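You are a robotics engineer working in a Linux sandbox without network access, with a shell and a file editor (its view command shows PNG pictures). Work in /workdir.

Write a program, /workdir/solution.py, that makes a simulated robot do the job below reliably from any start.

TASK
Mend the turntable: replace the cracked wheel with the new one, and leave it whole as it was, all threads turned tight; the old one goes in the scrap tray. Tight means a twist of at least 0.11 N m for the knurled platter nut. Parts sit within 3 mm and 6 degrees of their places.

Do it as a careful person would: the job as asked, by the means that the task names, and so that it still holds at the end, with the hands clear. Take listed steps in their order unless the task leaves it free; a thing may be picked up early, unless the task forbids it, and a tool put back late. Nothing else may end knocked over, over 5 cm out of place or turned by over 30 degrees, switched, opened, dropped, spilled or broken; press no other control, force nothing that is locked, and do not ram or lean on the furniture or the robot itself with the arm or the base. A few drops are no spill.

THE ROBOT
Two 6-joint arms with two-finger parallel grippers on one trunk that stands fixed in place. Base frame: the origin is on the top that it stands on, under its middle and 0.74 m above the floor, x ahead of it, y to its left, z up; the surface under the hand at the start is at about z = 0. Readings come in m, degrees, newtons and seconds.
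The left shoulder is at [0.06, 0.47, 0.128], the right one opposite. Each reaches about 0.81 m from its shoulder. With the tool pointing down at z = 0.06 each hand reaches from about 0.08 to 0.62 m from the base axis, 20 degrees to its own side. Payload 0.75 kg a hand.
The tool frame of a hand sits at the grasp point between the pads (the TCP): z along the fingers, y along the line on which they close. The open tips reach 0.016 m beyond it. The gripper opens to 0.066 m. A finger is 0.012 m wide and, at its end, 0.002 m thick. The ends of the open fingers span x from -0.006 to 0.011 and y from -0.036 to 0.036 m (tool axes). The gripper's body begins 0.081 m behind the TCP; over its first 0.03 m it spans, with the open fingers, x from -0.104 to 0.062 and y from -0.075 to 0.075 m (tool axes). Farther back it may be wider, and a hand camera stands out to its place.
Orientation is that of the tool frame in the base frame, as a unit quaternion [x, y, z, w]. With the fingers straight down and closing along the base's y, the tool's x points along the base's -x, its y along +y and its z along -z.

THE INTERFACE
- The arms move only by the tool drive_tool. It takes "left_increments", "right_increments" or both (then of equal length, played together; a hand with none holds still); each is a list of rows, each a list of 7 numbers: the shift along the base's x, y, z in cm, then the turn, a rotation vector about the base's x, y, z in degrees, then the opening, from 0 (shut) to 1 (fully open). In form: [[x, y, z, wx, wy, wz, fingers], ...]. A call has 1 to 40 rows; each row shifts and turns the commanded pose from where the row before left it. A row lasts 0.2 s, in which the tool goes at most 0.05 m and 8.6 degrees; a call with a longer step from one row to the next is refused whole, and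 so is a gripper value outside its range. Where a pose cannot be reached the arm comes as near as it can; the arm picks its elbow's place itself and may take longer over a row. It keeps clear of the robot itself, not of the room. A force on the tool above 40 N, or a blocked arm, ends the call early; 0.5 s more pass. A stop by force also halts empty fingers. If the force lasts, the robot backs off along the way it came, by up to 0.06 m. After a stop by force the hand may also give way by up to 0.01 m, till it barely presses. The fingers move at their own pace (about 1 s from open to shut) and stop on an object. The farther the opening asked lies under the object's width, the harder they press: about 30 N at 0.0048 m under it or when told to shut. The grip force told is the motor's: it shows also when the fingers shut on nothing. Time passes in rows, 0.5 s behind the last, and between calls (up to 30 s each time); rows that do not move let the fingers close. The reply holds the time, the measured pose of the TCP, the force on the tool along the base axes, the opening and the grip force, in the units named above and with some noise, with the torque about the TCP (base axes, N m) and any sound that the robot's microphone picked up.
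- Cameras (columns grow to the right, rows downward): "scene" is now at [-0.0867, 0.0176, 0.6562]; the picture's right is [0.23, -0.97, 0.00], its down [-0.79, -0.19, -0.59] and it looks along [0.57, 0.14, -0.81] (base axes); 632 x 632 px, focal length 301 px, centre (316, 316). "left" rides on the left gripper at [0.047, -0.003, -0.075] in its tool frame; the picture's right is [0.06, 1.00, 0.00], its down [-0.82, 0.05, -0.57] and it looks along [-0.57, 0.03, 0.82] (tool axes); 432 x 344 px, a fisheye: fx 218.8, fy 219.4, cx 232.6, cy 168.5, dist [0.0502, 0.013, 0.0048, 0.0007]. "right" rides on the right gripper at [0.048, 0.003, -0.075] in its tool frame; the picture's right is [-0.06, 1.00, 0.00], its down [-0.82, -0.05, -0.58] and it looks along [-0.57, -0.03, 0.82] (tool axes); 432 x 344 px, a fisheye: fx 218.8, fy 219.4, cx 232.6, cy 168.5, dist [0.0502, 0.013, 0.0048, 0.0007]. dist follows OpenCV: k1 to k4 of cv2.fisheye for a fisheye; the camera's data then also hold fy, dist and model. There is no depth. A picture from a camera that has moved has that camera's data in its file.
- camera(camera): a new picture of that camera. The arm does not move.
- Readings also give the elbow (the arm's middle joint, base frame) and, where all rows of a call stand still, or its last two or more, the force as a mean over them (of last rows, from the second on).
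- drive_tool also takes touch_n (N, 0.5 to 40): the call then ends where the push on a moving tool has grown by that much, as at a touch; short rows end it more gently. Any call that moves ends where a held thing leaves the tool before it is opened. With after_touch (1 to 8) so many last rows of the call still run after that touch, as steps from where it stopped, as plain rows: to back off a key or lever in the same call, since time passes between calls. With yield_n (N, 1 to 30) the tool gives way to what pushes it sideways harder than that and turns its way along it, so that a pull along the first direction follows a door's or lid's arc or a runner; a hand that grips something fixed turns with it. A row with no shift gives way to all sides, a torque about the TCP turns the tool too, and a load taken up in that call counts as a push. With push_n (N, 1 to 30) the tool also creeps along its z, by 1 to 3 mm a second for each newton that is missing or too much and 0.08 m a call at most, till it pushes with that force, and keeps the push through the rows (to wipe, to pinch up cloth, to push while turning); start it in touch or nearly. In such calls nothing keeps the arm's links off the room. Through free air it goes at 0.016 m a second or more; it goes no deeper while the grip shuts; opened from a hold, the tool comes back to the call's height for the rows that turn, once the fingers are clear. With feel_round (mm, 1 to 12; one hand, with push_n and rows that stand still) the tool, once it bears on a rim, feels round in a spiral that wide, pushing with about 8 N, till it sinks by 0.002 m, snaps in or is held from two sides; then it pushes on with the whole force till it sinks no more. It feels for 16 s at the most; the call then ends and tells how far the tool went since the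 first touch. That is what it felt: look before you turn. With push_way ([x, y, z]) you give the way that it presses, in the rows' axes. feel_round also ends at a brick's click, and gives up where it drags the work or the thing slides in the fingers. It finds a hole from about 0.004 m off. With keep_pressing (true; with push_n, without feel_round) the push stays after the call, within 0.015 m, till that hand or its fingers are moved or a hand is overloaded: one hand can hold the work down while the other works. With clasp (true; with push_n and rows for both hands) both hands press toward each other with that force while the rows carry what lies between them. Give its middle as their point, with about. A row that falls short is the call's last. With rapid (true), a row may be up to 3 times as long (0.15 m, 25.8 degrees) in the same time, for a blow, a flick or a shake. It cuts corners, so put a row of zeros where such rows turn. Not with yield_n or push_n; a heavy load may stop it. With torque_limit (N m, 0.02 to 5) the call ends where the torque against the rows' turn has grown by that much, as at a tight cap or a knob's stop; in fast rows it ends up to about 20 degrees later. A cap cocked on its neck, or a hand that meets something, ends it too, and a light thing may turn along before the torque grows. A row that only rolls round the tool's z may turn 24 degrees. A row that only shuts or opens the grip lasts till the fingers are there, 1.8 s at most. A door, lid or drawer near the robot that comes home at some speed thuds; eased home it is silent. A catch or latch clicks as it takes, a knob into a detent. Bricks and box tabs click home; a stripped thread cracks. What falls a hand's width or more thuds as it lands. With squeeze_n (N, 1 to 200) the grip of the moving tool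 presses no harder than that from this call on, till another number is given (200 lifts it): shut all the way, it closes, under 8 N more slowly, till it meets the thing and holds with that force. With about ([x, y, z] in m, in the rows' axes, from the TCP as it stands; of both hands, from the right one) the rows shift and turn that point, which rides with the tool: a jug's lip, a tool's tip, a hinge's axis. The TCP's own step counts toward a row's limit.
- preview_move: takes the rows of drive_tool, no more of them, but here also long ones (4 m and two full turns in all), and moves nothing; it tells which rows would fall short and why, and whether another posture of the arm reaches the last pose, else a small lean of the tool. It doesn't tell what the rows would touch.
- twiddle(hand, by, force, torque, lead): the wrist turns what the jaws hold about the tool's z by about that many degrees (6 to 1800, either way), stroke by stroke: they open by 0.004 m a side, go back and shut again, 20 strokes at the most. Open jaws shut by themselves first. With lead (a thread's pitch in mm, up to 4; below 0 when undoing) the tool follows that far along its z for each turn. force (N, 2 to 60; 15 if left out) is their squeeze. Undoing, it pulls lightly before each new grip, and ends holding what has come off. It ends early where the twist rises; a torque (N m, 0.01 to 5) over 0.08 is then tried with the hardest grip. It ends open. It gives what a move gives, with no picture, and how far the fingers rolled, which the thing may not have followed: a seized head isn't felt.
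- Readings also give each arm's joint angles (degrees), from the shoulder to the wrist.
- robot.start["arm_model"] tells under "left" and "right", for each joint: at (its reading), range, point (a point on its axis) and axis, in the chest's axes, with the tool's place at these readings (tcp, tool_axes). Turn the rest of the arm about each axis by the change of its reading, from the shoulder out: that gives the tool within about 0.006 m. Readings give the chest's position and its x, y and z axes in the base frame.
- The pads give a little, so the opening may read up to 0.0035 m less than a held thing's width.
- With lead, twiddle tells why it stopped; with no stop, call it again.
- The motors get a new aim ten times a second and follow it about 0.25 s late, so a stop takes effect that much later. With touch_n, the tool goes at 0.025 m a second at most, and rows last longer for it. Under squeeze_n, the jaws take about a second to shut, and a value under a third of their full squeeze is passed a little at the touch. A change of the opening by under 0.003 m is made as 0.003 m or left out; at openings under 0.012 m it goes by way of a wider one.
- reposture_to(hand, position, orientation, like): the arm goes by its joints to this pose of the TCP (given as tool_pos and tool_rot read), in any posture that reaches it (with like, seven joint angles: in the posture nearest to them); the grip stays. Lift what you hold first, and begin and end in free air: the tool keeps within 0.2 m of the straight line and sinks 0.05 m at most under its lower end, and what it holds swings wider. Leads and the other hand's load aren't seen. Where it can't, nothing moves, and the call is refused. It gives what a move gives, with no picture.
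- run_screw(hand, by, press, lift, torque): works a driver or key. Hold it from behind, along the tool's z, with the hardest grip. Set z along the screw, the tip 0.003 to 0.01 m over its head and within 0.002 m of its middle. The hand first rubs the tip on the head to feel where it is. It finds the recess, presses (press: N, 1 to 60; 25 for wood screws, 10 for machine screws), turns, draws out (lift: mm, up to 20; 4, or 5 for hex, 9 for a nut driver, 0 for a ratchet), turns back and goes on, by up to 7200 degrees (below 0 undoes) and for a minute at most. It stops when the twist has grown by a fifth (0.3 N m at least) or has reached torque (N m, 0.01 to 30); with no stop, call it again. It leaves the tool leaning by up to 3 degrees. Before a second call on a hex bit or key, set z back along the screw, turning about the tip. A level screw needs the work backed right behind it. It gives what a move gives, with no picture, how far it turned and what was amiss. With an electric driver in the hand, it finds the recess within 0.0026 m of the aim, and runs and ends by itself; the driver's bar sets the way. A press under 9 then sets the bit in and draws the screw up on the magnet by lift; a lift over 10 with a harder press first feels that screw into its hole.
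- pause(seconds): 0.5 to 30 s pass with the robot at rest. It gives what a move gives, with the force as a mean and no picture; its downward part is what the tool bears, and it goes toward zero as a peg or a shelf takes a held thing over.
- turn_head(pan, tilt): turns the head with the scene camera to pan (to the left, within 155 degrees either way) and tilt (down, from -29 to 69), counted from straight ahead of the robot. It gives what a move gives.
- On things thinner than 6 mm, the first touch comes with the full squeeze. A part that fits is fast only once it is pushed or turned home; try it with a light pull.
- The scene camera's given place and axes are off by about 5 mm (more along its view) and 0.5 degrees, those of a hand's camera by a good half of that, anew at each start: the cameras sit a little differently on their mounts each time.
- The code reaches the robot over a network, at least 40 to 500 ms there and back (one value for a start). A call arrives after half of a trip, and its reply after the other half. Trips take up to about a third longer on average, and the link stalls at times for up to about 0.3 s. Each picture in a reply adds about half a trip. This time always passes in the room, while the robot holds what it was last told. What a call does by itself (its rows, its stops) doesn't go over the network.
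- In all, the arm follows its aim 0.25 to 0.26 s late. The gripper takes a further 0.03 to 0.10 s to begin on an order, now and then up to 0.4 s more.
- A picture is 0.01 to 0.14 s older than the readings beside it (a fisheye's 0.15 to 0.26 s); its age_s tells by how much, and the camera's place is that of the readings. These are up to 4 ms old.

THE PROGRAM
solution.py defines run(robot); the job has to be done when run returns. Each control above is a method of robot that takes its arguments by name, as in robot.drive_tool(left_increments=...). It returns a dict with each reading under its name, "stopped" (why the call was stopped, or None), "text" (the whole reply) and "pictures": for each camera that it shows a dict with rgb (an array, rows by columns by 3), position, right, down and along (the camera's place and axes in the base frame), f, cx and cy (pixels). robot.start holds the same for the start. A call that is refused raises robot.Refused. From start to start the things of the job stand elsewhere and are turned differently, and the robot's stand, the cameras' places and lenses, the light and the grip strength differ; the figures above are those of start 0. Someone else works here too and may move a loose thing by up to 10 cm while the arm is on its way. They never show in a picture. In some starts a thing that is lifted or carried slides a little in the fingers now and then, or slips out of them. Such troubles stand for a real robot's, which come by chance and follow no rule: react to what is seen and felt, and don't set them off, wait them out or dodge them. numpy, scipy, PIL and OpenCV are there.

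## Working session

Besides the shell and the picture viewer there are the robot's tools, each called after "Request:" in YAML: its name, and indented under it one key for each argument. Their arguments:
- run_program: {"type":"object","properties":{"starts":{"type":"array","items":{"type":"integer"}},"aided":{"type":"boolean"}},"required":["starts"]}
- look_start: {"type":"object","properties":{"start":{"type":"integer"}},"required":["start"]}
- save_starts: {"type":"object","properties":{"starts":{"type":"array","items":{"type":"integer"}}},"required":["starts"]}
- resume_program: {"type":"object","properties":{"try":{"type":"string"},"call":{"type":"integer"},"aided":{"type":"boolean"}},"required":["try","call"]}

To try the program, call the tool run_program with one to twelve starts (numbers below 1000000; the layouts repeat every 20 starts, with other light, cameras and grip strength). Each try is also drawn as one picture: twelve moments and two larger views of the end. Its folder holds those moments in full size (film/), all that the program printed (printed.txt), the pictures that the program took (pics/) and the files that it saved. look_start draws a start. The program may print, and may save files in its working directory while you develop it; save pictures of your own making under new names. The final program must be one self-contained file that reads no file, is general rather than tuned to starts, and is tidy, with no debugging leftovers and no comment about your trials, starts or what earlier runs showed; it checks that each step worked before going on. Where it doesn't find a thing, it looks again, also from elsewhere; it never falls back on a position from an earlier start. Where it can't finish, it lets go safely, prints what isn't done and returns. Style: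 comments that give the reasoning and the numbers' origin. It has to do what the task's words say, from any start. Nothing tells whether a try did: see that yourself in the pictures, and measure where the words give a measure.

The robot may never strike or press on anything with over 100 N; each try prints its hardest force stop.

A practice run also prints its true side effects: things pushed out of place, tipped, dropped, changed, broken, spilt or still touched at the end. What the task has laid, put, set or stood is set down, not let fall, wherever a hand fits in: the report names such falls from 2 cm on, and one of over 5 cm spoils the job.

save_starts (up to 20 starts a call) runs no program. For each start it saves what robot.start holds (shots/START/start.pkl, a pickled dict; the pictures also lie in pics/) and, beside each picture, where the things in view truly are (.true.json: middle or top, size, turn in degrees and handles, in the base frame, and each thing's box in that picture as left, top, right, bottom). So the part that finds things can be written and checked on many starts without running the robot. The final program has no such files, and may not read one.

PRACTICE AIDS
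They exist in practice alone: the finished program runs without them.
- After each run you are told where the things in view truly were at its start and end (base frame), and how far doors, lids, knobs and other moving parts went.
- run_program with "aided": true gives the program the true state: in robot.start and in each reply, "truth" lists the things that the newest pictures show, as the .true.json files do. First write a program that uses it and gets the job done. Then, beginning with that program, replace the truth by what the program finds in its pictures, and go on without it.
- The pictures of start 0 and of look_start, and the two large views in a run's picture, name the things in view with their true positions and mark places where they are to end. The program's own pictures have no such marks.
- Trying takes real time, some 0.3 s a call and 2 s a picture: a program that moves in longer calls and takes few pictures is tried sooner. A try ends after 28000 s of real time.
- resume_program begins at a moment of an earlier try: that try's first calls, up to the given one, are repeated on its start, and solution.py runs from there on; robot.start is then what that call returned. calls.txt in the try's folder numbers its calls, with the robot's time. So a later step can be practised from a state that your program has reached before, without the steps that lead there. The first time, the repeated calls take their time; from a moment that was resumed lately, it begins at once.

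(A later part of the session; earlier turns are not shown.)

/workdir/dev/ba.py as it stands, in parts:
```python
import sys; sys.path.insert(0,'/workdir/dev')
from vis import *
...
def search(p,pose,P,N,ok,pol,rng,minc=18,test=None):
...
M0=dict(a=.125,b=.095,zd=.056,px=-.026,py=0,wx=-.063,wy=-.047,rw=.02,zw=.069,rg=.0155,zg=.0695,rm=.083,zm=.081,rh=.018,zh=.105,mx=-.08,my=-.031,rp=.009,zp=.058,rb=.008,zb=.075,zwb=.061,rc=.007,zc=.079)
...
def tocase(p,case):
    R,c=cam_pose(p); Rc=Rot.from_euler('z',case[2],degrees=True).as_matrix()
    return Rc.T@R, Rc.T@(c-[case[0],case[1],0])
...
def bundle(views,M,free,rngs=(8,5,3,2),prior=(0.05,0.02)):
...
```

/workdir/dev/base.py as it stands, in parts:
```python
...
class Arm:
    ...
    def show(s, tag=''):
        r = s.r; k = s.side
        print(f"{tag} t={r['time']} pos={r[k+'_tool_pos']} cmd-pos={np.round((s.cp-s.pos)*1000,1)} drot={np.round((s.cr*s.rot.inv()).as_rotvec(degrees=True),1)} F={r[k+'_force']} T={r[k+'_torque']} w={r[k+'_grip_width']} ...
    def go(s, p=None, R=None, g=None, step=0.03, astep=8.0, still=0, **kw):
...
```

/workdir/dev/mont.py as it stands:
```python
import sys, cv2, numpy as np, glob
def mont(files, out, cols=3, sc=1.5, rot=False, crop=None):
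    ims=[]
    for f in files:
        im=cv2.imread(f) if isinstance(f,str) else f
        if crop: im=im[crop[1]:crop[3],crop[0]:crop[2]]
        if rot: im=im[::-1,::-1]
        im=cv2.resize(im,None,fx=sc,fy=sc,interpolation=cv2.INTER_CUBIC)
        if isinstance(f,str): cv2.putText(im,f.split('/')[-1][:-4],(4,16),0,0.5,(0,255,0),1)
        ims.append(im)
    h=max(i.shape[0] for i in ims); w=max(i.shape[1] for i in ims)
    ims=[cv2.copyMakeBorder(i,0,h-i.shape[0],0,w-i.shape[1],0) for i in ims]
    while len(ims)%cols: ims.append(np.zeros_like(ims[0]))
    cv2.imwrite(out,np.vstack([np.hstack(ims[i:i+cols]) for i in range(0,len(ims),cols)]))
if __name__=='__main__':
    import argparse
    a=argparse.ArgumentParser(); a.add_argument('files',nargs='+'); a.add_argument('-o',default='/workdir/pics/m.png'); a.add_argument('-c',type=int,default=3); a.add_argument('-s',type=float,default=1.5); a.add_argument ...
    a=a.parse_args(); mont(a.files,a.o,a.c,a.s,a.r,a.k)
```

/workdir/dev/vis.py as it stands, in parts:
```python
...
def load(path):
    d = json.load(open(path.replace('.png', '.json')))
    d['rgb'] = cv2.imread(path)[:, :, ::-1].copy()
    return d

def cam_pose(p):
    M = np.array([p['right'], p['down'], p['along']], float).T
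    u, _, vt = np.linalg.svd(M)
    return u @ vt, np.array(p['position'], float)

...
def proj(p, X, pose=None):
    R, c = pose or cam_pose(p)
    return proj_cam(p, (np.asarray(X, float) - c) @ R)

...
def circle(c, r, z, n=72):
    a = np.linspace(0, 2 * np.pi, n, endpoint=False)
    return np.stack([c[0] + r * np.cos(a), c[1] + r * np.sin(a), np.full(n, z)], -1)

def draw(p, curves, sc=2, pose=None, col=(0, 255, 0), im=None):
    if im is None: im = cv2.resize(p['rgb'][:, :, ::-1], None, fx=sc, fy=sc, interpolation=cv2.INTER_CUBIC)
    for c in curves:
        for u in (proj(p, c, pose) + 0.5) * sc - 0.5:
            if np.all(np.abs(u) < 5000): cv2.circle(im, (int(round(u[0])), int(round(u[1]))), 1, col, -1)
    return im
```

View /workdir/pics/m.png

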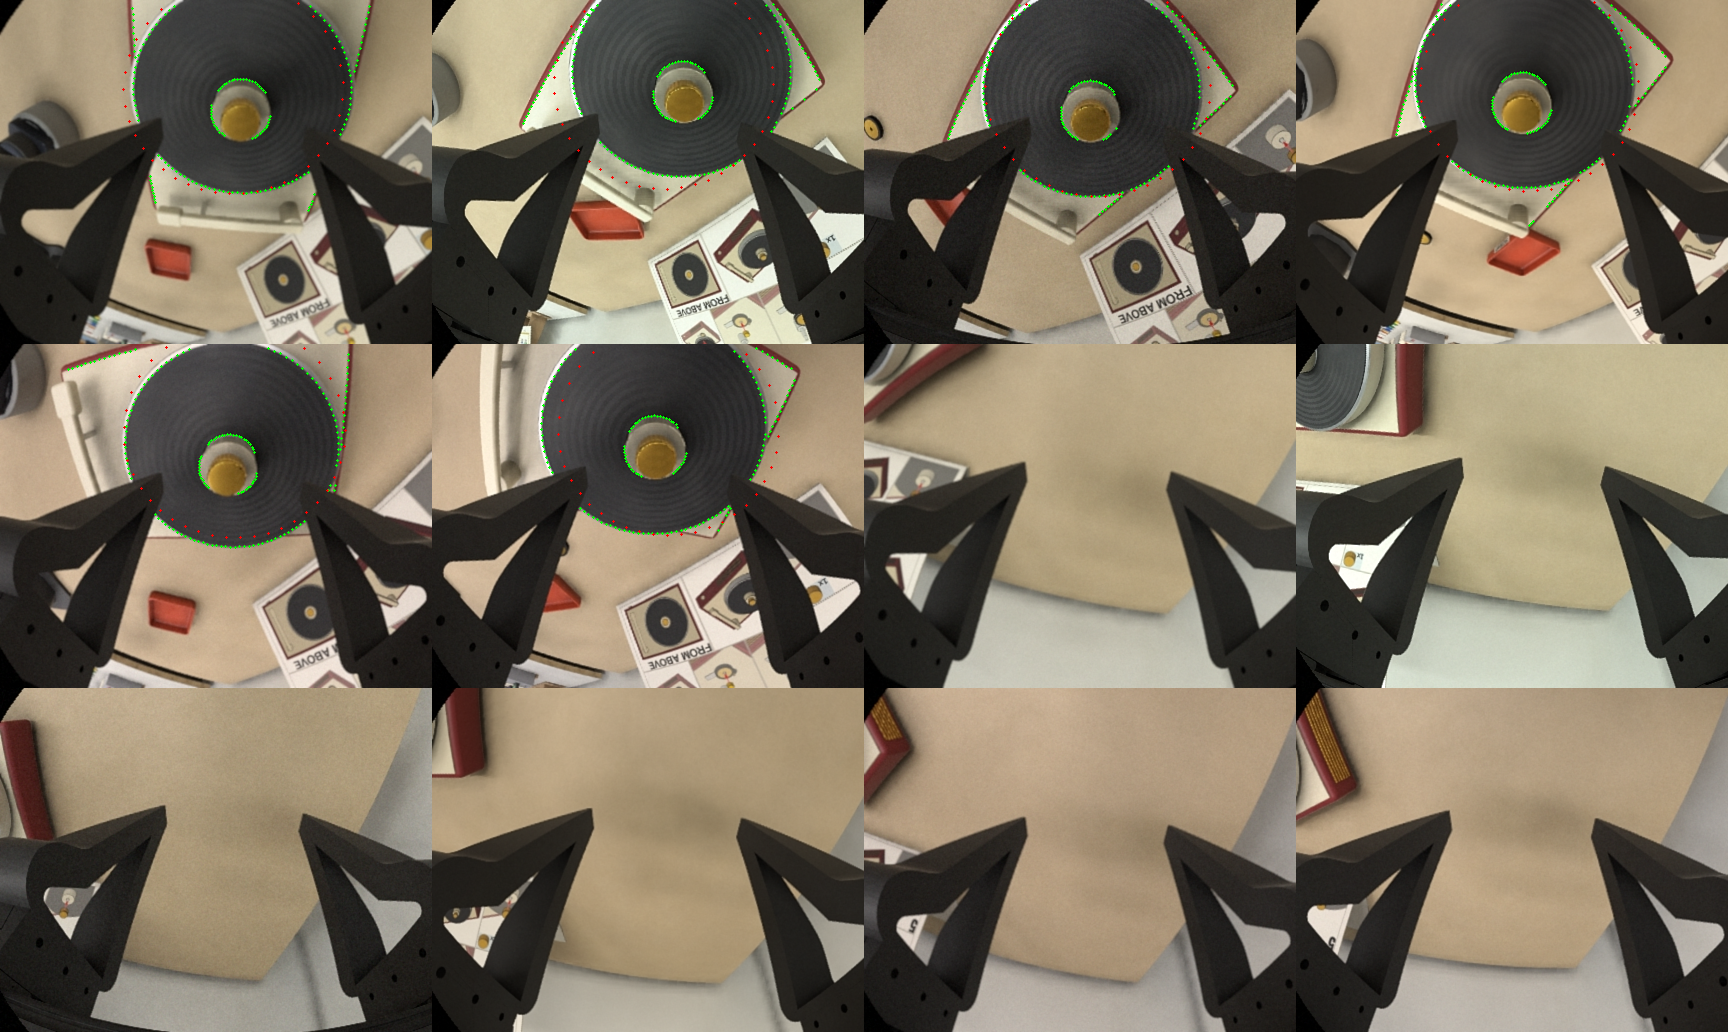

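```bash
cd /workdir
cat > /tmp/a.py <<'EOF'
import sys; sys.path.insert(0,'/workdir/dev')
from vis import *; from mont import mont
import pickle
D=pickle.load(open(f'/workdir/runs/006_start3/log.pkl','rb'))
F=[e for e in D['log'] if e['tag']=='fing']
print([e['r'][e['side']+'_grip_width'] for e in F])
ims=[]
for e in (F[3],F[5]):
    im=(255*(e['pic']['rgb'][100:,:260,::-1]/255.)**0.6).astype(np.uint8)
    im=cv2.resize(im,None,fx=3.5,fy=3.5,interpolation=cv2.INTER_CUBIC)
    for x in range(0,260,20):
        cv2.putText(im,str(x),(int(x*3.5),10),0,0.35,(0,0,255),1)
        for y in range(100,344,20): cv2.circle(im,(int((x+.5)*3.5),int((y-99.5)*3.5)),1,(0,255,0),-1)
    for y in range(100,344,20): cv2.putText(im,str(y),(0,int((y-100)*3.5)+4),0,0.35,(0,0,255),1)
    ims.append(im)
mont(ims,'/workdir/pics/m.png',2,1)
EOF
python3 /tmp/a.py
cat > dev/kin.py <<'EOF'
import numpy as np, pickle, re
from scipy.spatial.transform import Rotation as Rot
JO=[0,1,3,4,5,6]
def fk(m,q,chest=np.array([0,0,0.128])):
    R=np.eye(3); t=np.zeros(3); ax=[]; pt=[]
    for j in JO:
        a=np.array(m['axis'][j]); p=np.array(m['point'][j]); a=a/np.linalg.norm(a)
        ax.append(R@a); pt.append(R@p+t)
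        Rj=Rot.from_rotvec(a*np.radians(q[j]-m['at'][j])).as_matrix()
        t=R@(p-Rj@p)+t; R=R@Rj
    tcp=R@np.array(m['tcp'])+t
    J=np.array([np.r_[np.cross(a,tcp-p),a] for a,p in zip(ax,pt)]).T
    return tcp+chest,R@np.array(m['tool_axes']).T,J
EOF
cat > /tmp/b.py <<'EOF'
import sys; sys.path.insert(0,'/workdir/dev')
from kin import *
np.set_printoptions(precision=2,suppress=True,linewidth=200)
m=pickle.load(open('/workdir/shots/0/start.pkl','rb'))['arm_model']['left']
E=[];T=[]
def arr(s): return np.array([float(x) for x in re.split('[ ,]+',s.strip()) if x])
L=open('/workdir/runs/002_start0/printed.txt').readlines()+open('/workdir/runs/005_start0/printed.txt').readlines()[:24]
for l in L:
    g=re.search(r'pos=\[(.*?)\] cmd-pos=\[(.*?)\] drot=\[(.*?)\] F=\[(.*?)\] T=\[(.*?)\].*q=\[(.*?)\]',l)
    if not g or l.startswith('R '): continue
    p,d,w,F,Tq,q=[arr(x) for x in g.groups()]
    tcp,R,J=fk(m,q)
    e=np.linalg.solve(J,np.r_[d/1000,np.radians(w)]); tau=-J.T@np.r_[F,Tq]
    E.append(e);T.append(tau)
    if len(E)%4==0: print(l[:6],'fk err',(tcp-p)*1000,'lag',np.degrees(e),'tau',tau)
E=np.array(E);T=np.array(T)
for j in range(6):
    k,b=np.polyfit(E[:,j],T[:,j],1); print(j,'K',round(k,1),'b',round(b,2),'rms',np.std(T[:,j]-k*E[:,j]-b).round(3),'sd tau',T[:,j].std().round(2))
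EOF
python3 /tmp/b.py
```

```text
[0.0661, 0.0459, 0.026, 0.0661, 0.0459, 0.026]
b t=6. fk err [-0.22 -0.32 -0.41] lag [ 0.    0.31 -1.37 -0.58  0.74  0.3 ] tau [ 0.45 -0.9  -2.67 -0.16 -1.65 -0.02]
b t=14 fk err [ 0.16  0.07 -0.08] lag [ 0.06 -0.33  0.14  0.01 -0.17  0.16] tau [-0.    0.01  1.81 -0.01  1.06  0.04]
+1x t= fk err [-0.06 -0.3   0.28] lag [-0.48  0.75 -0.47  0.09  0.13 -0.5 ] tau [ 0.14  0.31 -0.1   0.03 -0.27  0.01]
-1x t= fk err [ 0.02 -0.2  -0.14] lag [-0.19  0.61 -0.66  0.08  0.12 -0.21] tau [ 0.25 -0.42 -1.49  0.15 -0.7   0.02]
-1x t= fk err [-0.07 -0.28 -0.14] lag [-0.08  0.19 -0.21  0.09  0.07 -0.1 ] tau [ 0.31  0.09  0.15  0.18 -0.01  0.03]
+1y t= fk err [-0.11 -0.08  0.5 ] lag [-0.18 -0.29  0.2   0.14  0.06 -0.22] tau [-0.2   0.03  1.62 -0.19  1.12  0.  ]
+1y t= fk err [-0.2  -0.02 -0.14] lag [-0.41 -0.36  0.03  0.03  0.1  -0.42] tau [ 0.05 -0.11  1.9  -0.02  1.28 -0.01]
-1y t= fk err [-0.2  -0.12 -0.14] lag [-0.03  0.21 -0.59  0.09  0.07 -0.05] tau [ 0.   -0.33 -0.7  -0.03 -0.31  0.01]
-1y t= fk err [ 0.08 -0.17  0.54] lag [ 0.05  0.62 -0.77  0.06  0.07  0.04] tau [ 0.11 -0.68 -2.48  0.02 -1.1  -0.02]
+1z t= fk err [0.04 0.19 0.09] lag [-0.08  0.46 -0.7   0.06  0.15 -0.09] tau [ 0.31 -0.3  -1.91  0.12 -0.89 -0.  ]
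+1z t= fk err [ 0.18 -0.12  0.44] lag [-0.09  0.26 -0.84  0.08  0.27 -0.11] tau [ 0.1  -0.76 -1.85  0.02 -0.53 -0.01]
a t=40 fk err [-0.19 -0.03  0.11] lag [-0.1  -1.12  0.1   0.48 -0.31 -0.22] tau [ 0.2  -0.34  0.63  0.1   0.49  0.01]
shut t fk err [ 0.25 -0.42 -0.15] lag [ 0.18 -0.1  -0.04  0.2  -0.    0.19] tau [0.07 0.93 1.22 0.1  0.11 0.04]
pull t fk err [-0.09  0.16  0.03] lag [ 0.86 -1.77 -1.5   0.42  1.02  0.15] tau [ 1.09 -5.65 -5.28  0.44  0.2  -0.1 ]
0 K 38.6 b 0.15 rms 0.247 sd tau 0.31
1 K 71.5 b -0.51 rms 1.078 sd tau 1.36
2 K 197.1 b 0.99 rms 0.681 sd tau 1.84
3 K 18.7 b 0.01 rms 0.132 sd tau 0.14
4 K -12.7 b -0.02 rms 0.862 sd tau 0.86
5 K 0.9 b -0.0 rms 0.031 sd tau 0.03
```

View /workdir/pics/m.png

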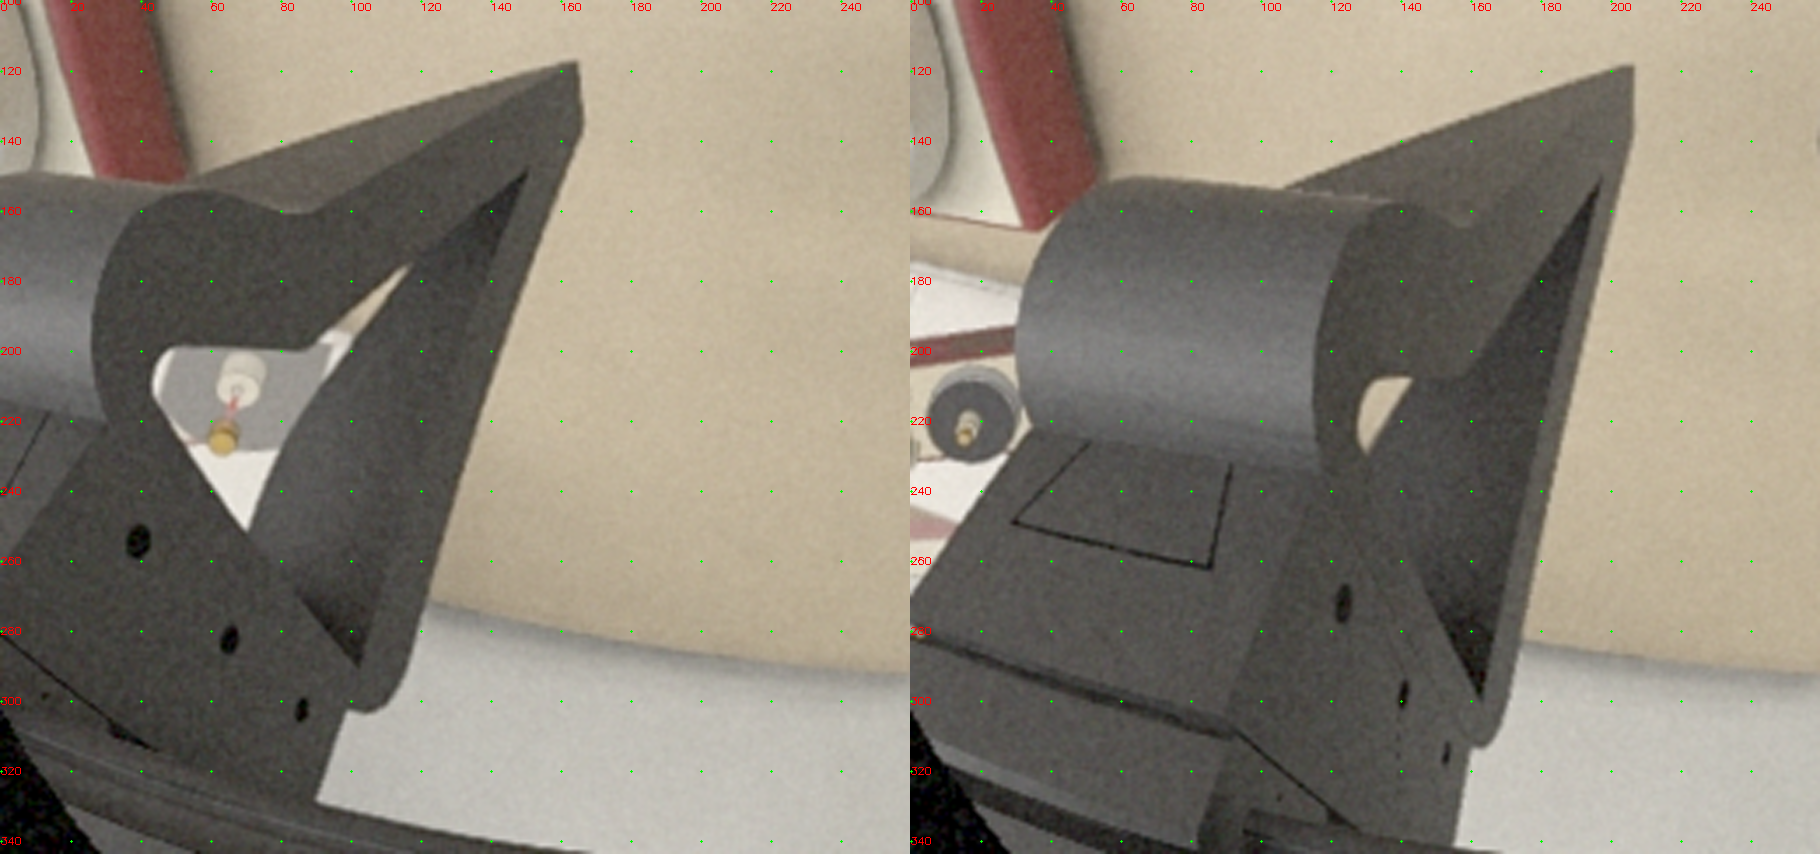

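```bash
cd /workdir; cat > dev/fing.py <<'EOF'
import sys; sys.path.insert(0,'/workdir/dev')
from vis import *; from mont import mont
import pickle, scipy.sparse as sp
np.set_printoptions(precision=2,suppress=True,linewidth=200)
GAM=float(sys.argv[1]) if len(sys.argv)>1 else 1.0
def nominal(h):
    Rs=[];cs=[]
    for i in range(20):
        s=pickle.load(open(f'/workdir/shots/{i}/start.pkl','rb')); p=s['pictures'][h]; R=Rot.from_quat(s[h+'_tool_rot']).as_matrix()
        Rc,c=cam_pose(p); Rs.append(R.T@Rc); cs.append(R.T@(c-s[h+'_tool_pos']))
    return Rot.from_matrix(Rs).mean().as_matrix(),np.mean(cs,0)
NOM={h:nominal(h) for h in('left','right')}
print(NOM['left'][1]*1000,NOM['right'][1]*1000)
cams=[]
for st in range(20):
    s=pickle.load(open(f'/workdir/shots/{st}/start.pkl','rb'))
    for h in('left','right'):
        v=[(s['pictures'][h],0.066)] if st not in (1,2,3,5,8,13) else [(e['pic'],e['r'][h+'_grip_width']) for e in pickle.load(open(f'/workdir/runs/006_start{st}/log.pkl','rb'))['log'] if e['tag']=='fing' and e['side']==h]
        cams.append((st,h,v))
# segments: two end points each, mm
S0=np.array([[6,0,12],[24,0,-45],[-4,0,16],[3,0,16],[-6,4,13],[-10,25,-25]],float)
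def pts(S,w):
    P=[];T=[];sg=[]
    for s in(1,-1):
        for k,(n,pol) in enumerate(((30,1),(6,-1),(20,-1))):
            a,b=S[2*k]/1000,S[2*k+1]/1000; t=np.linspace(0,1,n)[:,None]; q=a+(b-a)*t; q=(q+[0,w/2,0])*[1,s,1]
            P.append(q);T.append(np.tile((b-a)*[1,s,1],(n,1))); sg+= [s*(1 if k<2 else -1)]*n
    return np.vstack(P),np.vstack(T),np.array(sg)
def search(p,pose,P,T,sg,rng):
    u=proj(p,P,pose); t=proj(p,P+T*1e-3,pose)-u; t/=np.linalg.norm(t,axis=1,keepdims=True)
    n=np.stack([-t[:,1],t[:,0]],-1)*sg[:,None]
    s=np.arange(-rng-3,rng+3.01,0.5); L0=p['rgb'].astype(np.float32)@np.array([.3,.59,.11],np.float32); L=255*((p['rgb']/255.)**GAM)@np.array([.3,.59,.11])
    pr=0;p0=0
    for k in(-1,0,1):
        q=u[:,None]+s[None,:,None]*n[:,None]+k*t[:,None]; pr=pr+ndimage.map_coordinates(L,[q[...,1],q[...,0]],order=1,mode='nearest')/3; p0=p0+ndimage.map_coordinates(L0,[q[...,1],q[...,0]],order=1,mode='nearest')/3
    g=ndimage.gaussian_filter1d(pr,1.2,axis=1,order=1); sc=g*(np.roll(p0,5,1)<60)*(np.roll(p0,-5,1)>100); sc[:,:6]=0; sc[:,-6:]=0
    i=np.clip(np.argmax(sc,1),6,len(s)-7); j=np.arange(len(P)); a,b,c=g[j,i-1],g[j,i],g[j,i+1]; d=np.clip(0.5*(a-c)/np.minimum(a-2*b+c,-1e-6),-1,1)
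    return u+(s[i]+d*.5)[:,None]*n,n,(sc[j,i]>3)&(b>=a)&(b>=c)
def app(h,x): return Rot.from_rotvec(x[:3]).as_matrix()@NOM[h][0],NOM[h][1]+x[3:]
FREE=[(0,0),(0,1),(1,0),(1,1),(2,1),(3,1),(3,2),(4,0),(4,1),(5,0),(5,1)]
S=S0.copy(); X=np.zeros((len(cams),6))
for rng in(25,16,10,5,3,2):
    obs=[[search(p,app(h,x),*pts(S,w),rng) for p,w in v] for (st,h,v),x in zip(cams,X)]
    def res(z,split=False):
        s=S.copy()
        for (a,b),val in zip(FREE,z): s[a,b]=val*1000
        out=[]
        for (st,h,v),x,ob in zip(cams,z[len(FREE):].reshape(-1,6),obs):
            r=[np.sum((proj(p,pts(s,w)[0][g],app(h,x))-m[g])*n[g],1) for (p,w),(m,n,g) in zip(v,ob)]
            out.append(np.concatenate(r+[x/([0.005]*3+[0.003]*3)*0.4]))
        return (out,s) if split else np.concatenate(out)
    z=np.r_[[S[a,b]/1000 for a,b in FREE],X.ravel()]
    o,_=res(z,True); sps=sp.lil_matrix((sum(map(len,o)),len(z))); k=0
    for i,r in enumerate(o): sps[k:k+len(r),:len(FREE)]=1; sps[k:k+len(r),len(FREE)+6*i:len(FREE)+6*i+6]=1; k+=len(r)
    from scipy.optimize._numdiff import approx_derivative, group_columns
    grp=group_columns(sps)
    for it in range(4):
        r=res(z); J=approx_derivative(res,z,method='2-point',abs_step=1e-6,sparsity=(sps,grp)).toarray()
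        sg=max(0.4,rng/6); wt=1/(1+(r/sg)**2); k=0
        for q in o: wt[k+len(q)-6:k+len(q)]=1; k+=len(q)
        z=z-np.linalg.solve(J.T@(J*wt[:,None])+np.eye(len(z))*10,J.T@(r*wt))
    o,S=res(z,True); X=z[len(FREE):].reshape(-1,6)
print(S); print('mean',np.degrees(X[:,:3]).mean(0),X[:,3:].mean(0)*1000,'sd',np.degrees(X[:,:3]).std(0),X[:,3:].std(0)*1000)
for (st,h,v),x,r in zip(cams,X,o):
    if len(v)>1: print(st,h,np.degrees(x[:3]),x[3:]*1000,len(r),np.median(np.abs(r)).round(3))
print('all med',np.median(np.abs(np.concatenate(o))))
pickle.dump(dict(S=S,X={(c[0],c[1]):x for c,x in zip(cams,X)},NOM=NOM),open('/workdir/dev/fing.pkl','wb'))
mont([draw(cams[i][2][k][0],[pts(S,cams[i][2][k][1])[0]],pose=app(cams[i][1],X[i])) for i,k in((2,0),(7,2))],'/workdir/pics/m.png',2,1)
EOF
time python3 dev/fing.py 2.2; python3 dev/fing.py 1
```

```text
[ 48.3   -2.94 -75.12] [ 47.63   3.54 -75.7 ]
[[ -6.44   1.49  12.  ]
 [ -1.77   0.37 -45.  ]
 [ -4.     3.79  16.  ]
 [  3.   299.59 625.45]
 [ -6.59  16.68  13.  ]
 [-10.74  22.69 -25.  ]]
mean [-0.05  0.    0.08] [-0.   -0.26  0.1 ] sd [0.4  0.22 0.28] [1.83 1.69 6.88]
1 left [0.83 0.03 0.13] [-1.48  1.25  2.2 ] 120 0.109
1 right [-0.37  0.51  0.06] [ 1.98 -3.69 11.19] 122 0.1
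2 left [ 0.78 -0.24  0.83] [-2.48  0.12  1.9 ] 119 0.177
2 right [-0.5  -0.2  -0.24] [-0.92 -1.94 -2.81] 132 0.139
3 left [0.48 0.58 0.59] [-0.49  0.95  9.1 ] 135 0.247
3 right [-0.96 -0.15 -0.07] [-0.97 -2.18  1.95] 118 0.11
5 left [0.94 0.   0.22] [-1.6   1.24  2.55] 120 0.129
5 right [-1.34 -0.16 -0.38] [ 4.3  -1.47 10.95] 99 0.159
8 left [0.32 0.33 0.12] [2.98 0.76 7.34] 103 0.082
8 right [-0.32  0.39 -0.26] [ 0.5  -2.69 10.6 ] 142 0.197
13 left [-0.3   0.38 -0.02] [-0.55  3.   10.64] 125 0.117
13 right [-0.5  -0.08 -0.02] [-0.89 -2.46  3.76] 122 0.113
all med 0.1390244111439678
[ 48.3   -2.94 -75.12] [ 47.63   3.54 -75.7 ]
[[ -5.85   1.58  12.  ]
 [ -2.77   0.55 -45.  ]
 [ -4.     2.15  16.  ]
 [  3.   169.72 219.19]
 [ -0.42  10.1   13.  ]
 [ -9.72  21.75 -25.  ]]
mean [-0.03  0.    0.11] [ 0.    0.05 -0.04] sd [0.35 0.32 0.26] [2.2  1.99 6.47]
1 left [ 0.5  -0.06 -0.04] [-1.26  0.65  6.65] 119 0.087
1 right [-0.93 -0.36  0.46] [ 3.55 -4.    8.45] 104 0.089
2 left [0.74 0.13 0.83] [-2.76  0.1   4.3 ] 124 0.213
2 right [-0.23 -0.47 -0.1 ] [-0.49 -1.41 -0.51] 134 0.132
3 left [0.19 0.76 0.39] [-0.36  0.35  3.51] 127 0.147
3 right [-0.98 -0.01 -0.03] [-1.09 -2.16  8.04] 127 0.118
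5 left [0.74 0.38 0.08] [-1.89  0.85  5.02] 121 0.122
5 right [ 0.17 -0.82 -0.02] [ 5.4   1.06 -1.61] 112 0.11
8 left [0.95 0.6  0.38] [2.9  1.9  6.91] 107 0.12
8 right [-0.02  0.64 -0.11] [ 0.45 -2.18  6.01] 138 0.191
13 left [-0.06  0.75  0.09] [-0.63  3.43  9.31] 118 0.157
13 right [-0.51 -0.01 -0.03] [-0.92 -2.5   5.45] 124 0.132
all med 0.13037146052032494
real	0m6.277s
user	0m8.733s
sys	0m0.259s
```

View /workdir/pics/m.png

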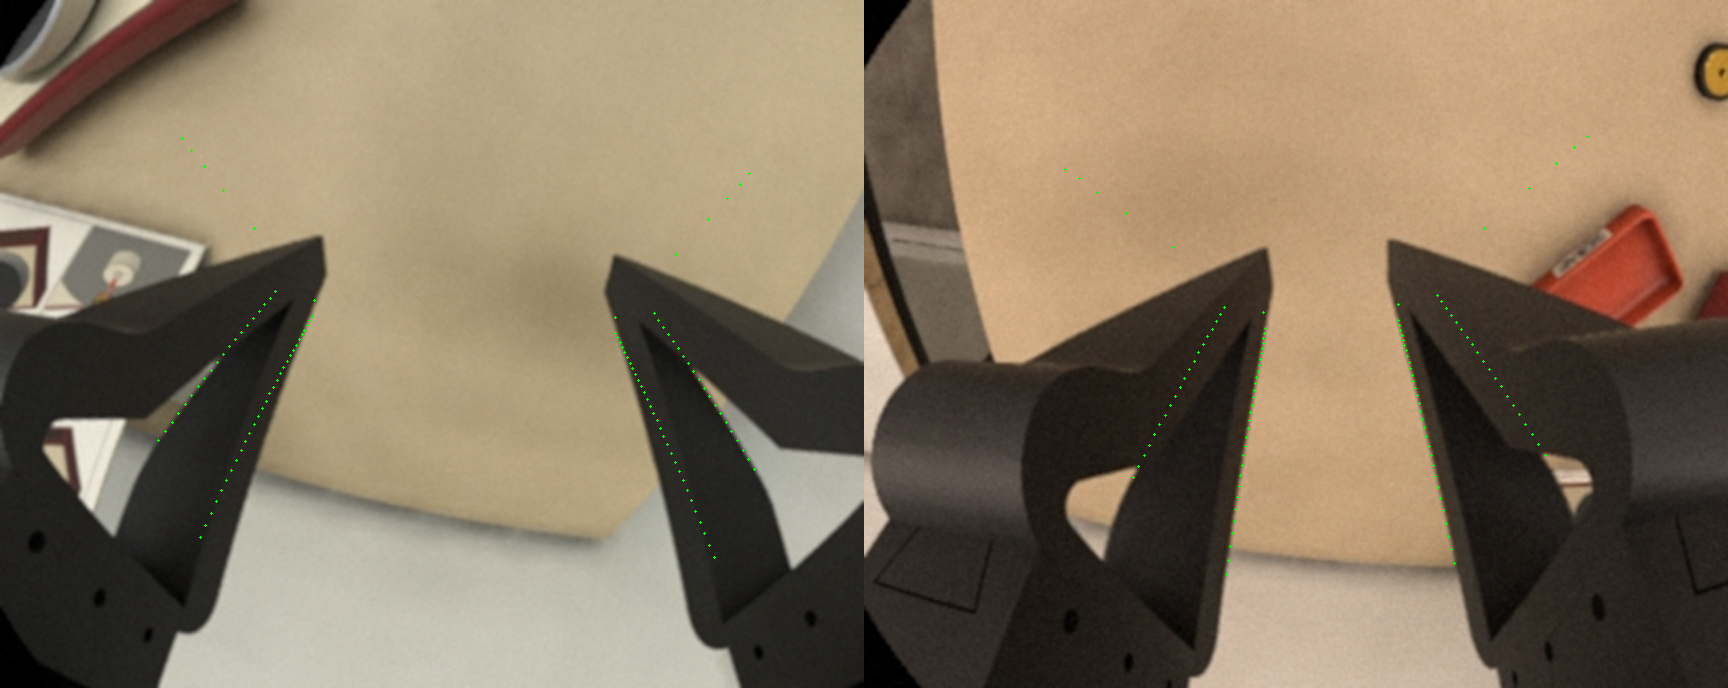

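```bash
cd /workdir; cat > /tmp/a.py <<'EOF'
import sys; sys.path.insert(0,'/workdir/dev')
from vis import *; import pickle
np.set_printoptions(precision=1,suppress=True)
N=pickle.load(open('dev/fing.pkl','rb'))['NOM']['left']
p=pickle.load(open('shots/3/start.pkl','rb'))['pictures']['left']
for a,b in (((165,117),(206,118.5)),((166.3,137),(206.3,137.5)),((39,254),(123.5,272)),((86,302),(153,315)),((106,303),(163,313)),((150,149),(197,151))):
    r=least_squares(lambda X:np.r_[proj(p,X+[0,-.033,0],N)-a,proj(p,X+[0,-.013,0],N)-b],[0,0,0]); print(r.x*1000,r.fun)
# back edge: a line through the upper corner
def f(X):
    out=[]
    for w,uv in((.033,(60,149)),(.013,(107,153))):
        P=np.array([.006,-.002,.016])+np.linspace(0,1.5,600)[:,None]*(np.array([X[0],X[1],-.025])-[.006,-.002,.016])
        out.append(np.min(np.linalg.norm(proj(p,P+[0,-w,0],N)-uv,axis=1)))
    return out
for x in(0.01,0.015,0.02,0.025,0.03):
    print(x,min((np.round(sum(f([x,-y])),1),round(y,3)) for y in np.arange(0.005,0.05,0.001)))
EOF
python3 /tmp/a.py
```

```text
[ 8.7 -0.2 21.6] [-0.   0.2  0.  -0.2]
[-0.8  0.2 19.6] [ 0.  -0.5 -0.   0.5]
[ 13.   -7.2 -58.1] [ 0.  -0.1 -0.   0. ]
[-11.  -7. -58.] [ 0. -0. -0.  0.]
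[-23.9  -7.6 -53.1] [-0.   0.2  0.  -0.2]
[ 2.8 -1.7  0.9] [-0.  0.  0. -0.]
0.01 (np.float64(3.9), np.float64(0.047))
0.015 (np.float64(2.1), np.float64(0.03))
0.02 (np.float64(2.4), np.float64(0.013))
0.025 (np.float64(48.2), np.float64(0.007))
0.03 (np.float64(64.3), np.float64(0.05))
```

```bash
cd /workdir; sed -i 's/^S0=.*/S0=np.array([[-4,0,12],[-22,0,-42],[-2,0,17],[4,0,17],[7.5,4,13],[15,28,-22]],float)/' dev/fing.py
sed -i 's/sg+= \[s\*(1 if k<2 else -1)\]\*n/sg+= [s*SG[k]]*n/; s/^def pts/SG=[1,-1,-1]\ndef pts/; s/^FREE=.*/FREE=[(0,0),(0,1),(1,0),(1,1),(2,1),(3,1),(4,0),(4,1),(5,0),(5,1)]/' dev/fing.py; python3 dev/fing.py 2.2; python3 dev/fing.py 1
```

```text
[ 48.3   -2.94 -75.12] [ 47.63   3.54 -75.7 ]
[[ -2.11   0.36  12.  ]
 [-21.91   5.9  -42.  ]
 [ -2.     0.19  17.  ]
 [  4.    -0.24  17.  ]
 [ 10.46   3.76  13.  ]
 [ 17.33  19.08 -22.  ]]
mean [-0.09  0.01  0.05] [ 0.   -0.29  0.97] sd [0.21 0.16 0.23] [1.93 1.56 2.48]
1 left [-0.07  0.03 -0.47] [-1.41 -0.58  2.48] 315 0.072
1 right [-0.09 -0.19  0.36] [ 2.96 -2.96  2.06] 324 0.077
2 left [-0.43 -0.16 -0.09] [-2.55 -2.48  0.27] 258 0.076
2 right [ 0.18 -0.12  0.21] [-1.03 -0.51 -2.04] 243 0.07
3 left [-0.43  0.06 -0.21] [ 0.35 -1.14 -3.26] 337 0.088
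3 right [-0.22 -0.07  0.39] [-1.07 -0.74  4.82] 310 0.094
5 left [-0.09  0.15 -0.5 ] [-1.79 -0.83  5.48] 332 0.064
5 right [ 0.1  -0.31  0.02] [ 4.42  1.03 -1.01] 325 0.07
8 left [-0.18  0.3  -0.08] [ 3.27 -0.13  2.61] 329 0.062
8 right [ 0.41 -0.    0.33] [ 1.34 -1.06 -2.97] 270 0.072
13 left [-0.36  0.27 -0.16] [-0.2   2.76  3.4 ] 341 0.067
13 right [0.11 0.05 0.22] [-1.01 -1.38  1.96] 305 0.067
all med 0.07110816431752622
[ 48.3   -2.94 -75.12] [ 47.63   3.54 -75.7 ]
[[ -2.07   0.5   12.  ]
 [-21.83   5.98 -42.  ]
 [ -2.     0.35  17.  ]
 [  4.    -0.14  17.  ]
 [ 10.38   3.75  13.  ]
 [ 17.3   19.03 -22.  ]]
mean [-0.09  0.01  0.06] [ 0.   -0.27  1.09] sd [0.22 0.16 0.23] [1.95 1.55 2.52]
1 left [-0.08  0.05 -0.48] [-1.49 -0.59  2.9 ] 323 0.069
1 right [-0.08 -0.19  0.37] [ 3.04 -2.93  1.93] 323 0.075
2 left [-0.42 -0.16 -0.08] [-2.5  -2.49  0.14] 253 0.07
2 right [ 0.18 -0.11  0.23] [-1.12 -0.48 -1.57] 247 0.079
3 left [-0.43  0.06 -0.22] [ 0.39 -1.16 -3.3 ] 337 0.079
3 right [-0.22 -0.07  0.42] [-1.13 -0.7   5.21] 319 0.097
5 left [-0.1   0.14 -0.5 ] [-1.75 -0.84  5.48] 330 0.056
5 right [ 0.09 -0.33  0.04] [ 4.48  1.04 -1.07] 324 0.068
8 left [-0.18  0.31 -0.08] [ 3.23 -0.13  2.89] 329 0.058
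8 right [0.4  0.   0.34] [ 1.38 -1.04 -3.06] 267 0.062
13 left [-0.36  0.26 -0.16] [-0.16  2.76  3.45] 341 0.065
13 right [0.13 0.04 0.27] [-1.09 -1.31  2.48] 310 0.071
all med 0.06620788472974626
```

View /workdir/pics/m.png

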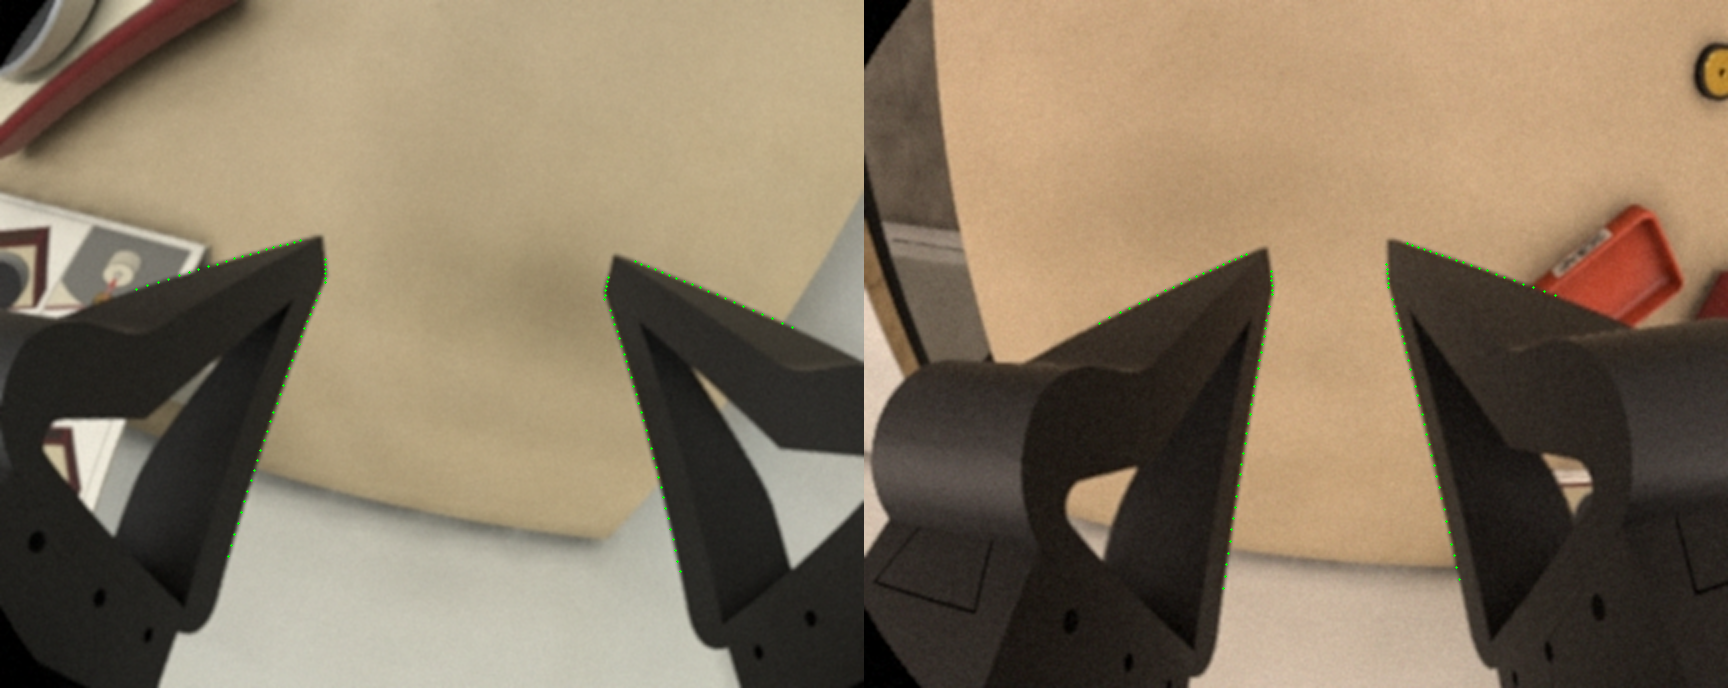

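```bash
cd /workdir; sed -i 's/\[-2,0,17\],\[4,0,17\]/[0.5,0,16],[7,0,16]/; s/\[\[-4,0,12\],\[-22,0,-42\]/[[-2,0.5,11],[-22,6,-43]/; s/\[7.5,4,13\],\[15,28,-22\]/[10.4,3.8,12],[17.3,19,-23]/' dev/fing.py; python3 dev/fing.py 1 | head -8
cat > /tmp/a.py <<'EOF'
import sys; sys.path.insert(0,'/workdir/dev')
from ba import *
import pickle
np.set_printoptions(precision=2,suppress=True,linewidth=200)
FI=pickle.load(open('dev/fing.pkl','rb'))
M=dict(M0); M.update(a=.12235,b=.09207,zd=.05924,rm=.08145,zm=.08869,rh=.01942)
for st in (1,2,3,5,8,13):
    D=pickle.load(open(f'/workdir/runs/006_start{st}/log.pkl','rb'))
    t=D['T']['turntable case']; case=(t['centre'][0],t['centre'][1],t['yaw'])
    Rc=Rot.from_euler('z',case[2],degrees=True).as_matrix()
    x=FI['X'][st,'left']; Rm=Rot.from_rotvec(x[:3]).as_matrix()@FI['NOM']['left'][0]; cm=FI['NOM']['left'][1]+x[3:]
    A=[];B=[];W=[];out=[]
    for k,e in enumerate([e for e in D['log'] if e['tag']=='case']):
        if k not in (1,2,3,4,5): continue
        p=e['pic']; v=dict(p=p,kind='p',pose0=tocase(p,case))
        _,xs,r,obs=bundle([v],M,[],rngs=(20,14,8,5,3,2))
        R,c=app(v['pose0'],xs[0]); R=Rc@R; c=Rc@c+[case[0],case[1],0]
        Rt=R@Rm.T; tcp=c-Rt@cm; d=tcp-e['r']['left_tool_pos']; w=Rot.from_matrix(Rt@Rot.from_quat(e['r']['left_tool_rot']).as_matrix().T).as_rotvec()
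        A.append(np.c_[np.eye(3),Rt[:,:2]][:2][:,[0,1,3,4]]); B.append(d[:2]); W.append(w[:2]); out.append((d*1000,np.degrees(w)))
    A=np.vstack(A); s=np.linalg.lstsq(A,np.concatenate(B),rcond=None)[0]; s2=np.linalg.lstsq(A,np.concatenate(W),rcond=None)[0]
    print(st,'axis offset in tool xy',s[2:]*1000,'res',(A@s-np.concatenate(B))*1000,'tilt',np.degrees(s2[2:]),'dz',np.array([o[0][2] for o in out]))
im=[cv2.imread('runs/005_start0/pics/128_right.png'),cv2.imread('runs/003_start0/pics/028_scene.png')[130:402,130:470],cv2.imread('shots/5/pics/000_scene.png')[110:382,100:440],cv2.imread('runs/004_start0/pics/092_scene.png')[130:402,130:470]]
im=[cv2.resize((255*(i/255.)**0.7).astype(np.uint8),(800,640),interpolation=cv2.INTER_CUBIC) for i in im]
mont(im,'pics/m.png',2,1)
EOF
python3 /tmp/a.py
```

```text
[ 48.3   -2.94 -75.12] [ 47.63   3.54 -75.7 ]
[[ -2.05   0.49  11.  ]
 [-21.83   5.98 -43.  ]
 [  0.5   -0.02  16.  ]
 [  7.    -0.01  16.  ]
 [ 10.35   3.73  12.  ]
 [ 17.26  19.02 -23.  ]]
mean [-0.09  0.    0.06] [-0.   -0.28  0.08] sd [0.22 0.17 0.23] [1.95 1.56 2.51]
1 axis offset in tool xy [-1.32 -0.31] res [-0.14  0.47  0.33 -0.47  0.38  0.25 -0.47 -0.34 -0.11  0.09] tilt [-0.06 -0.06] dz [3.12 2.21 2.64 3.13 2.63]
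2 axis offset in tool xy [-1.44 -0.13] res [-0.03  0.3   0.4  -0.21 -0.22  0.27 -0.2  -0.4   0.05  0.03] tilt [-0.05  0.06] dz [3.96 2.44 2.92 3.37 2.88]
3 axis offset in tool xy [-1.33 -0.15] res [ 0.14  0.11  0.17 -0.5   0.01  0.28 -0.5  -0.17  0.18  0.27] tilt [0.06 0.06] dz [0.9  1.33 1.15 1.78 1.21]
5 axis offset in tool xy [-1.14 -0.38] res [-0.04  0.16  0.07 -0.13  0.04  0.08 -0.13 -0.07  0.05 -0.05] tilt [ 0.03 -0.07] dz [6.49 2.74 3.22 3.61 3.2 ]
8 axis offset in tool xy [-1.42 -0.45] res [-0.22  0.09  0.54 -0.12 -0.03  0.3  -0.11 -0.54 -0.18  0.27] tilt [-0.  0.] dz [3.75 1.93 1.83 2.8  2.51]
13 axis offset in tool xy [-1.28 -0.24] res [-0.06  0.32  0.21 -0.13 -0.11  0.1  -0.13 -0.21  0.09 -0.08] tilt [ 0.19 -0.  ] dz [1.04 1.31 0.99 1.29 1.03]
```

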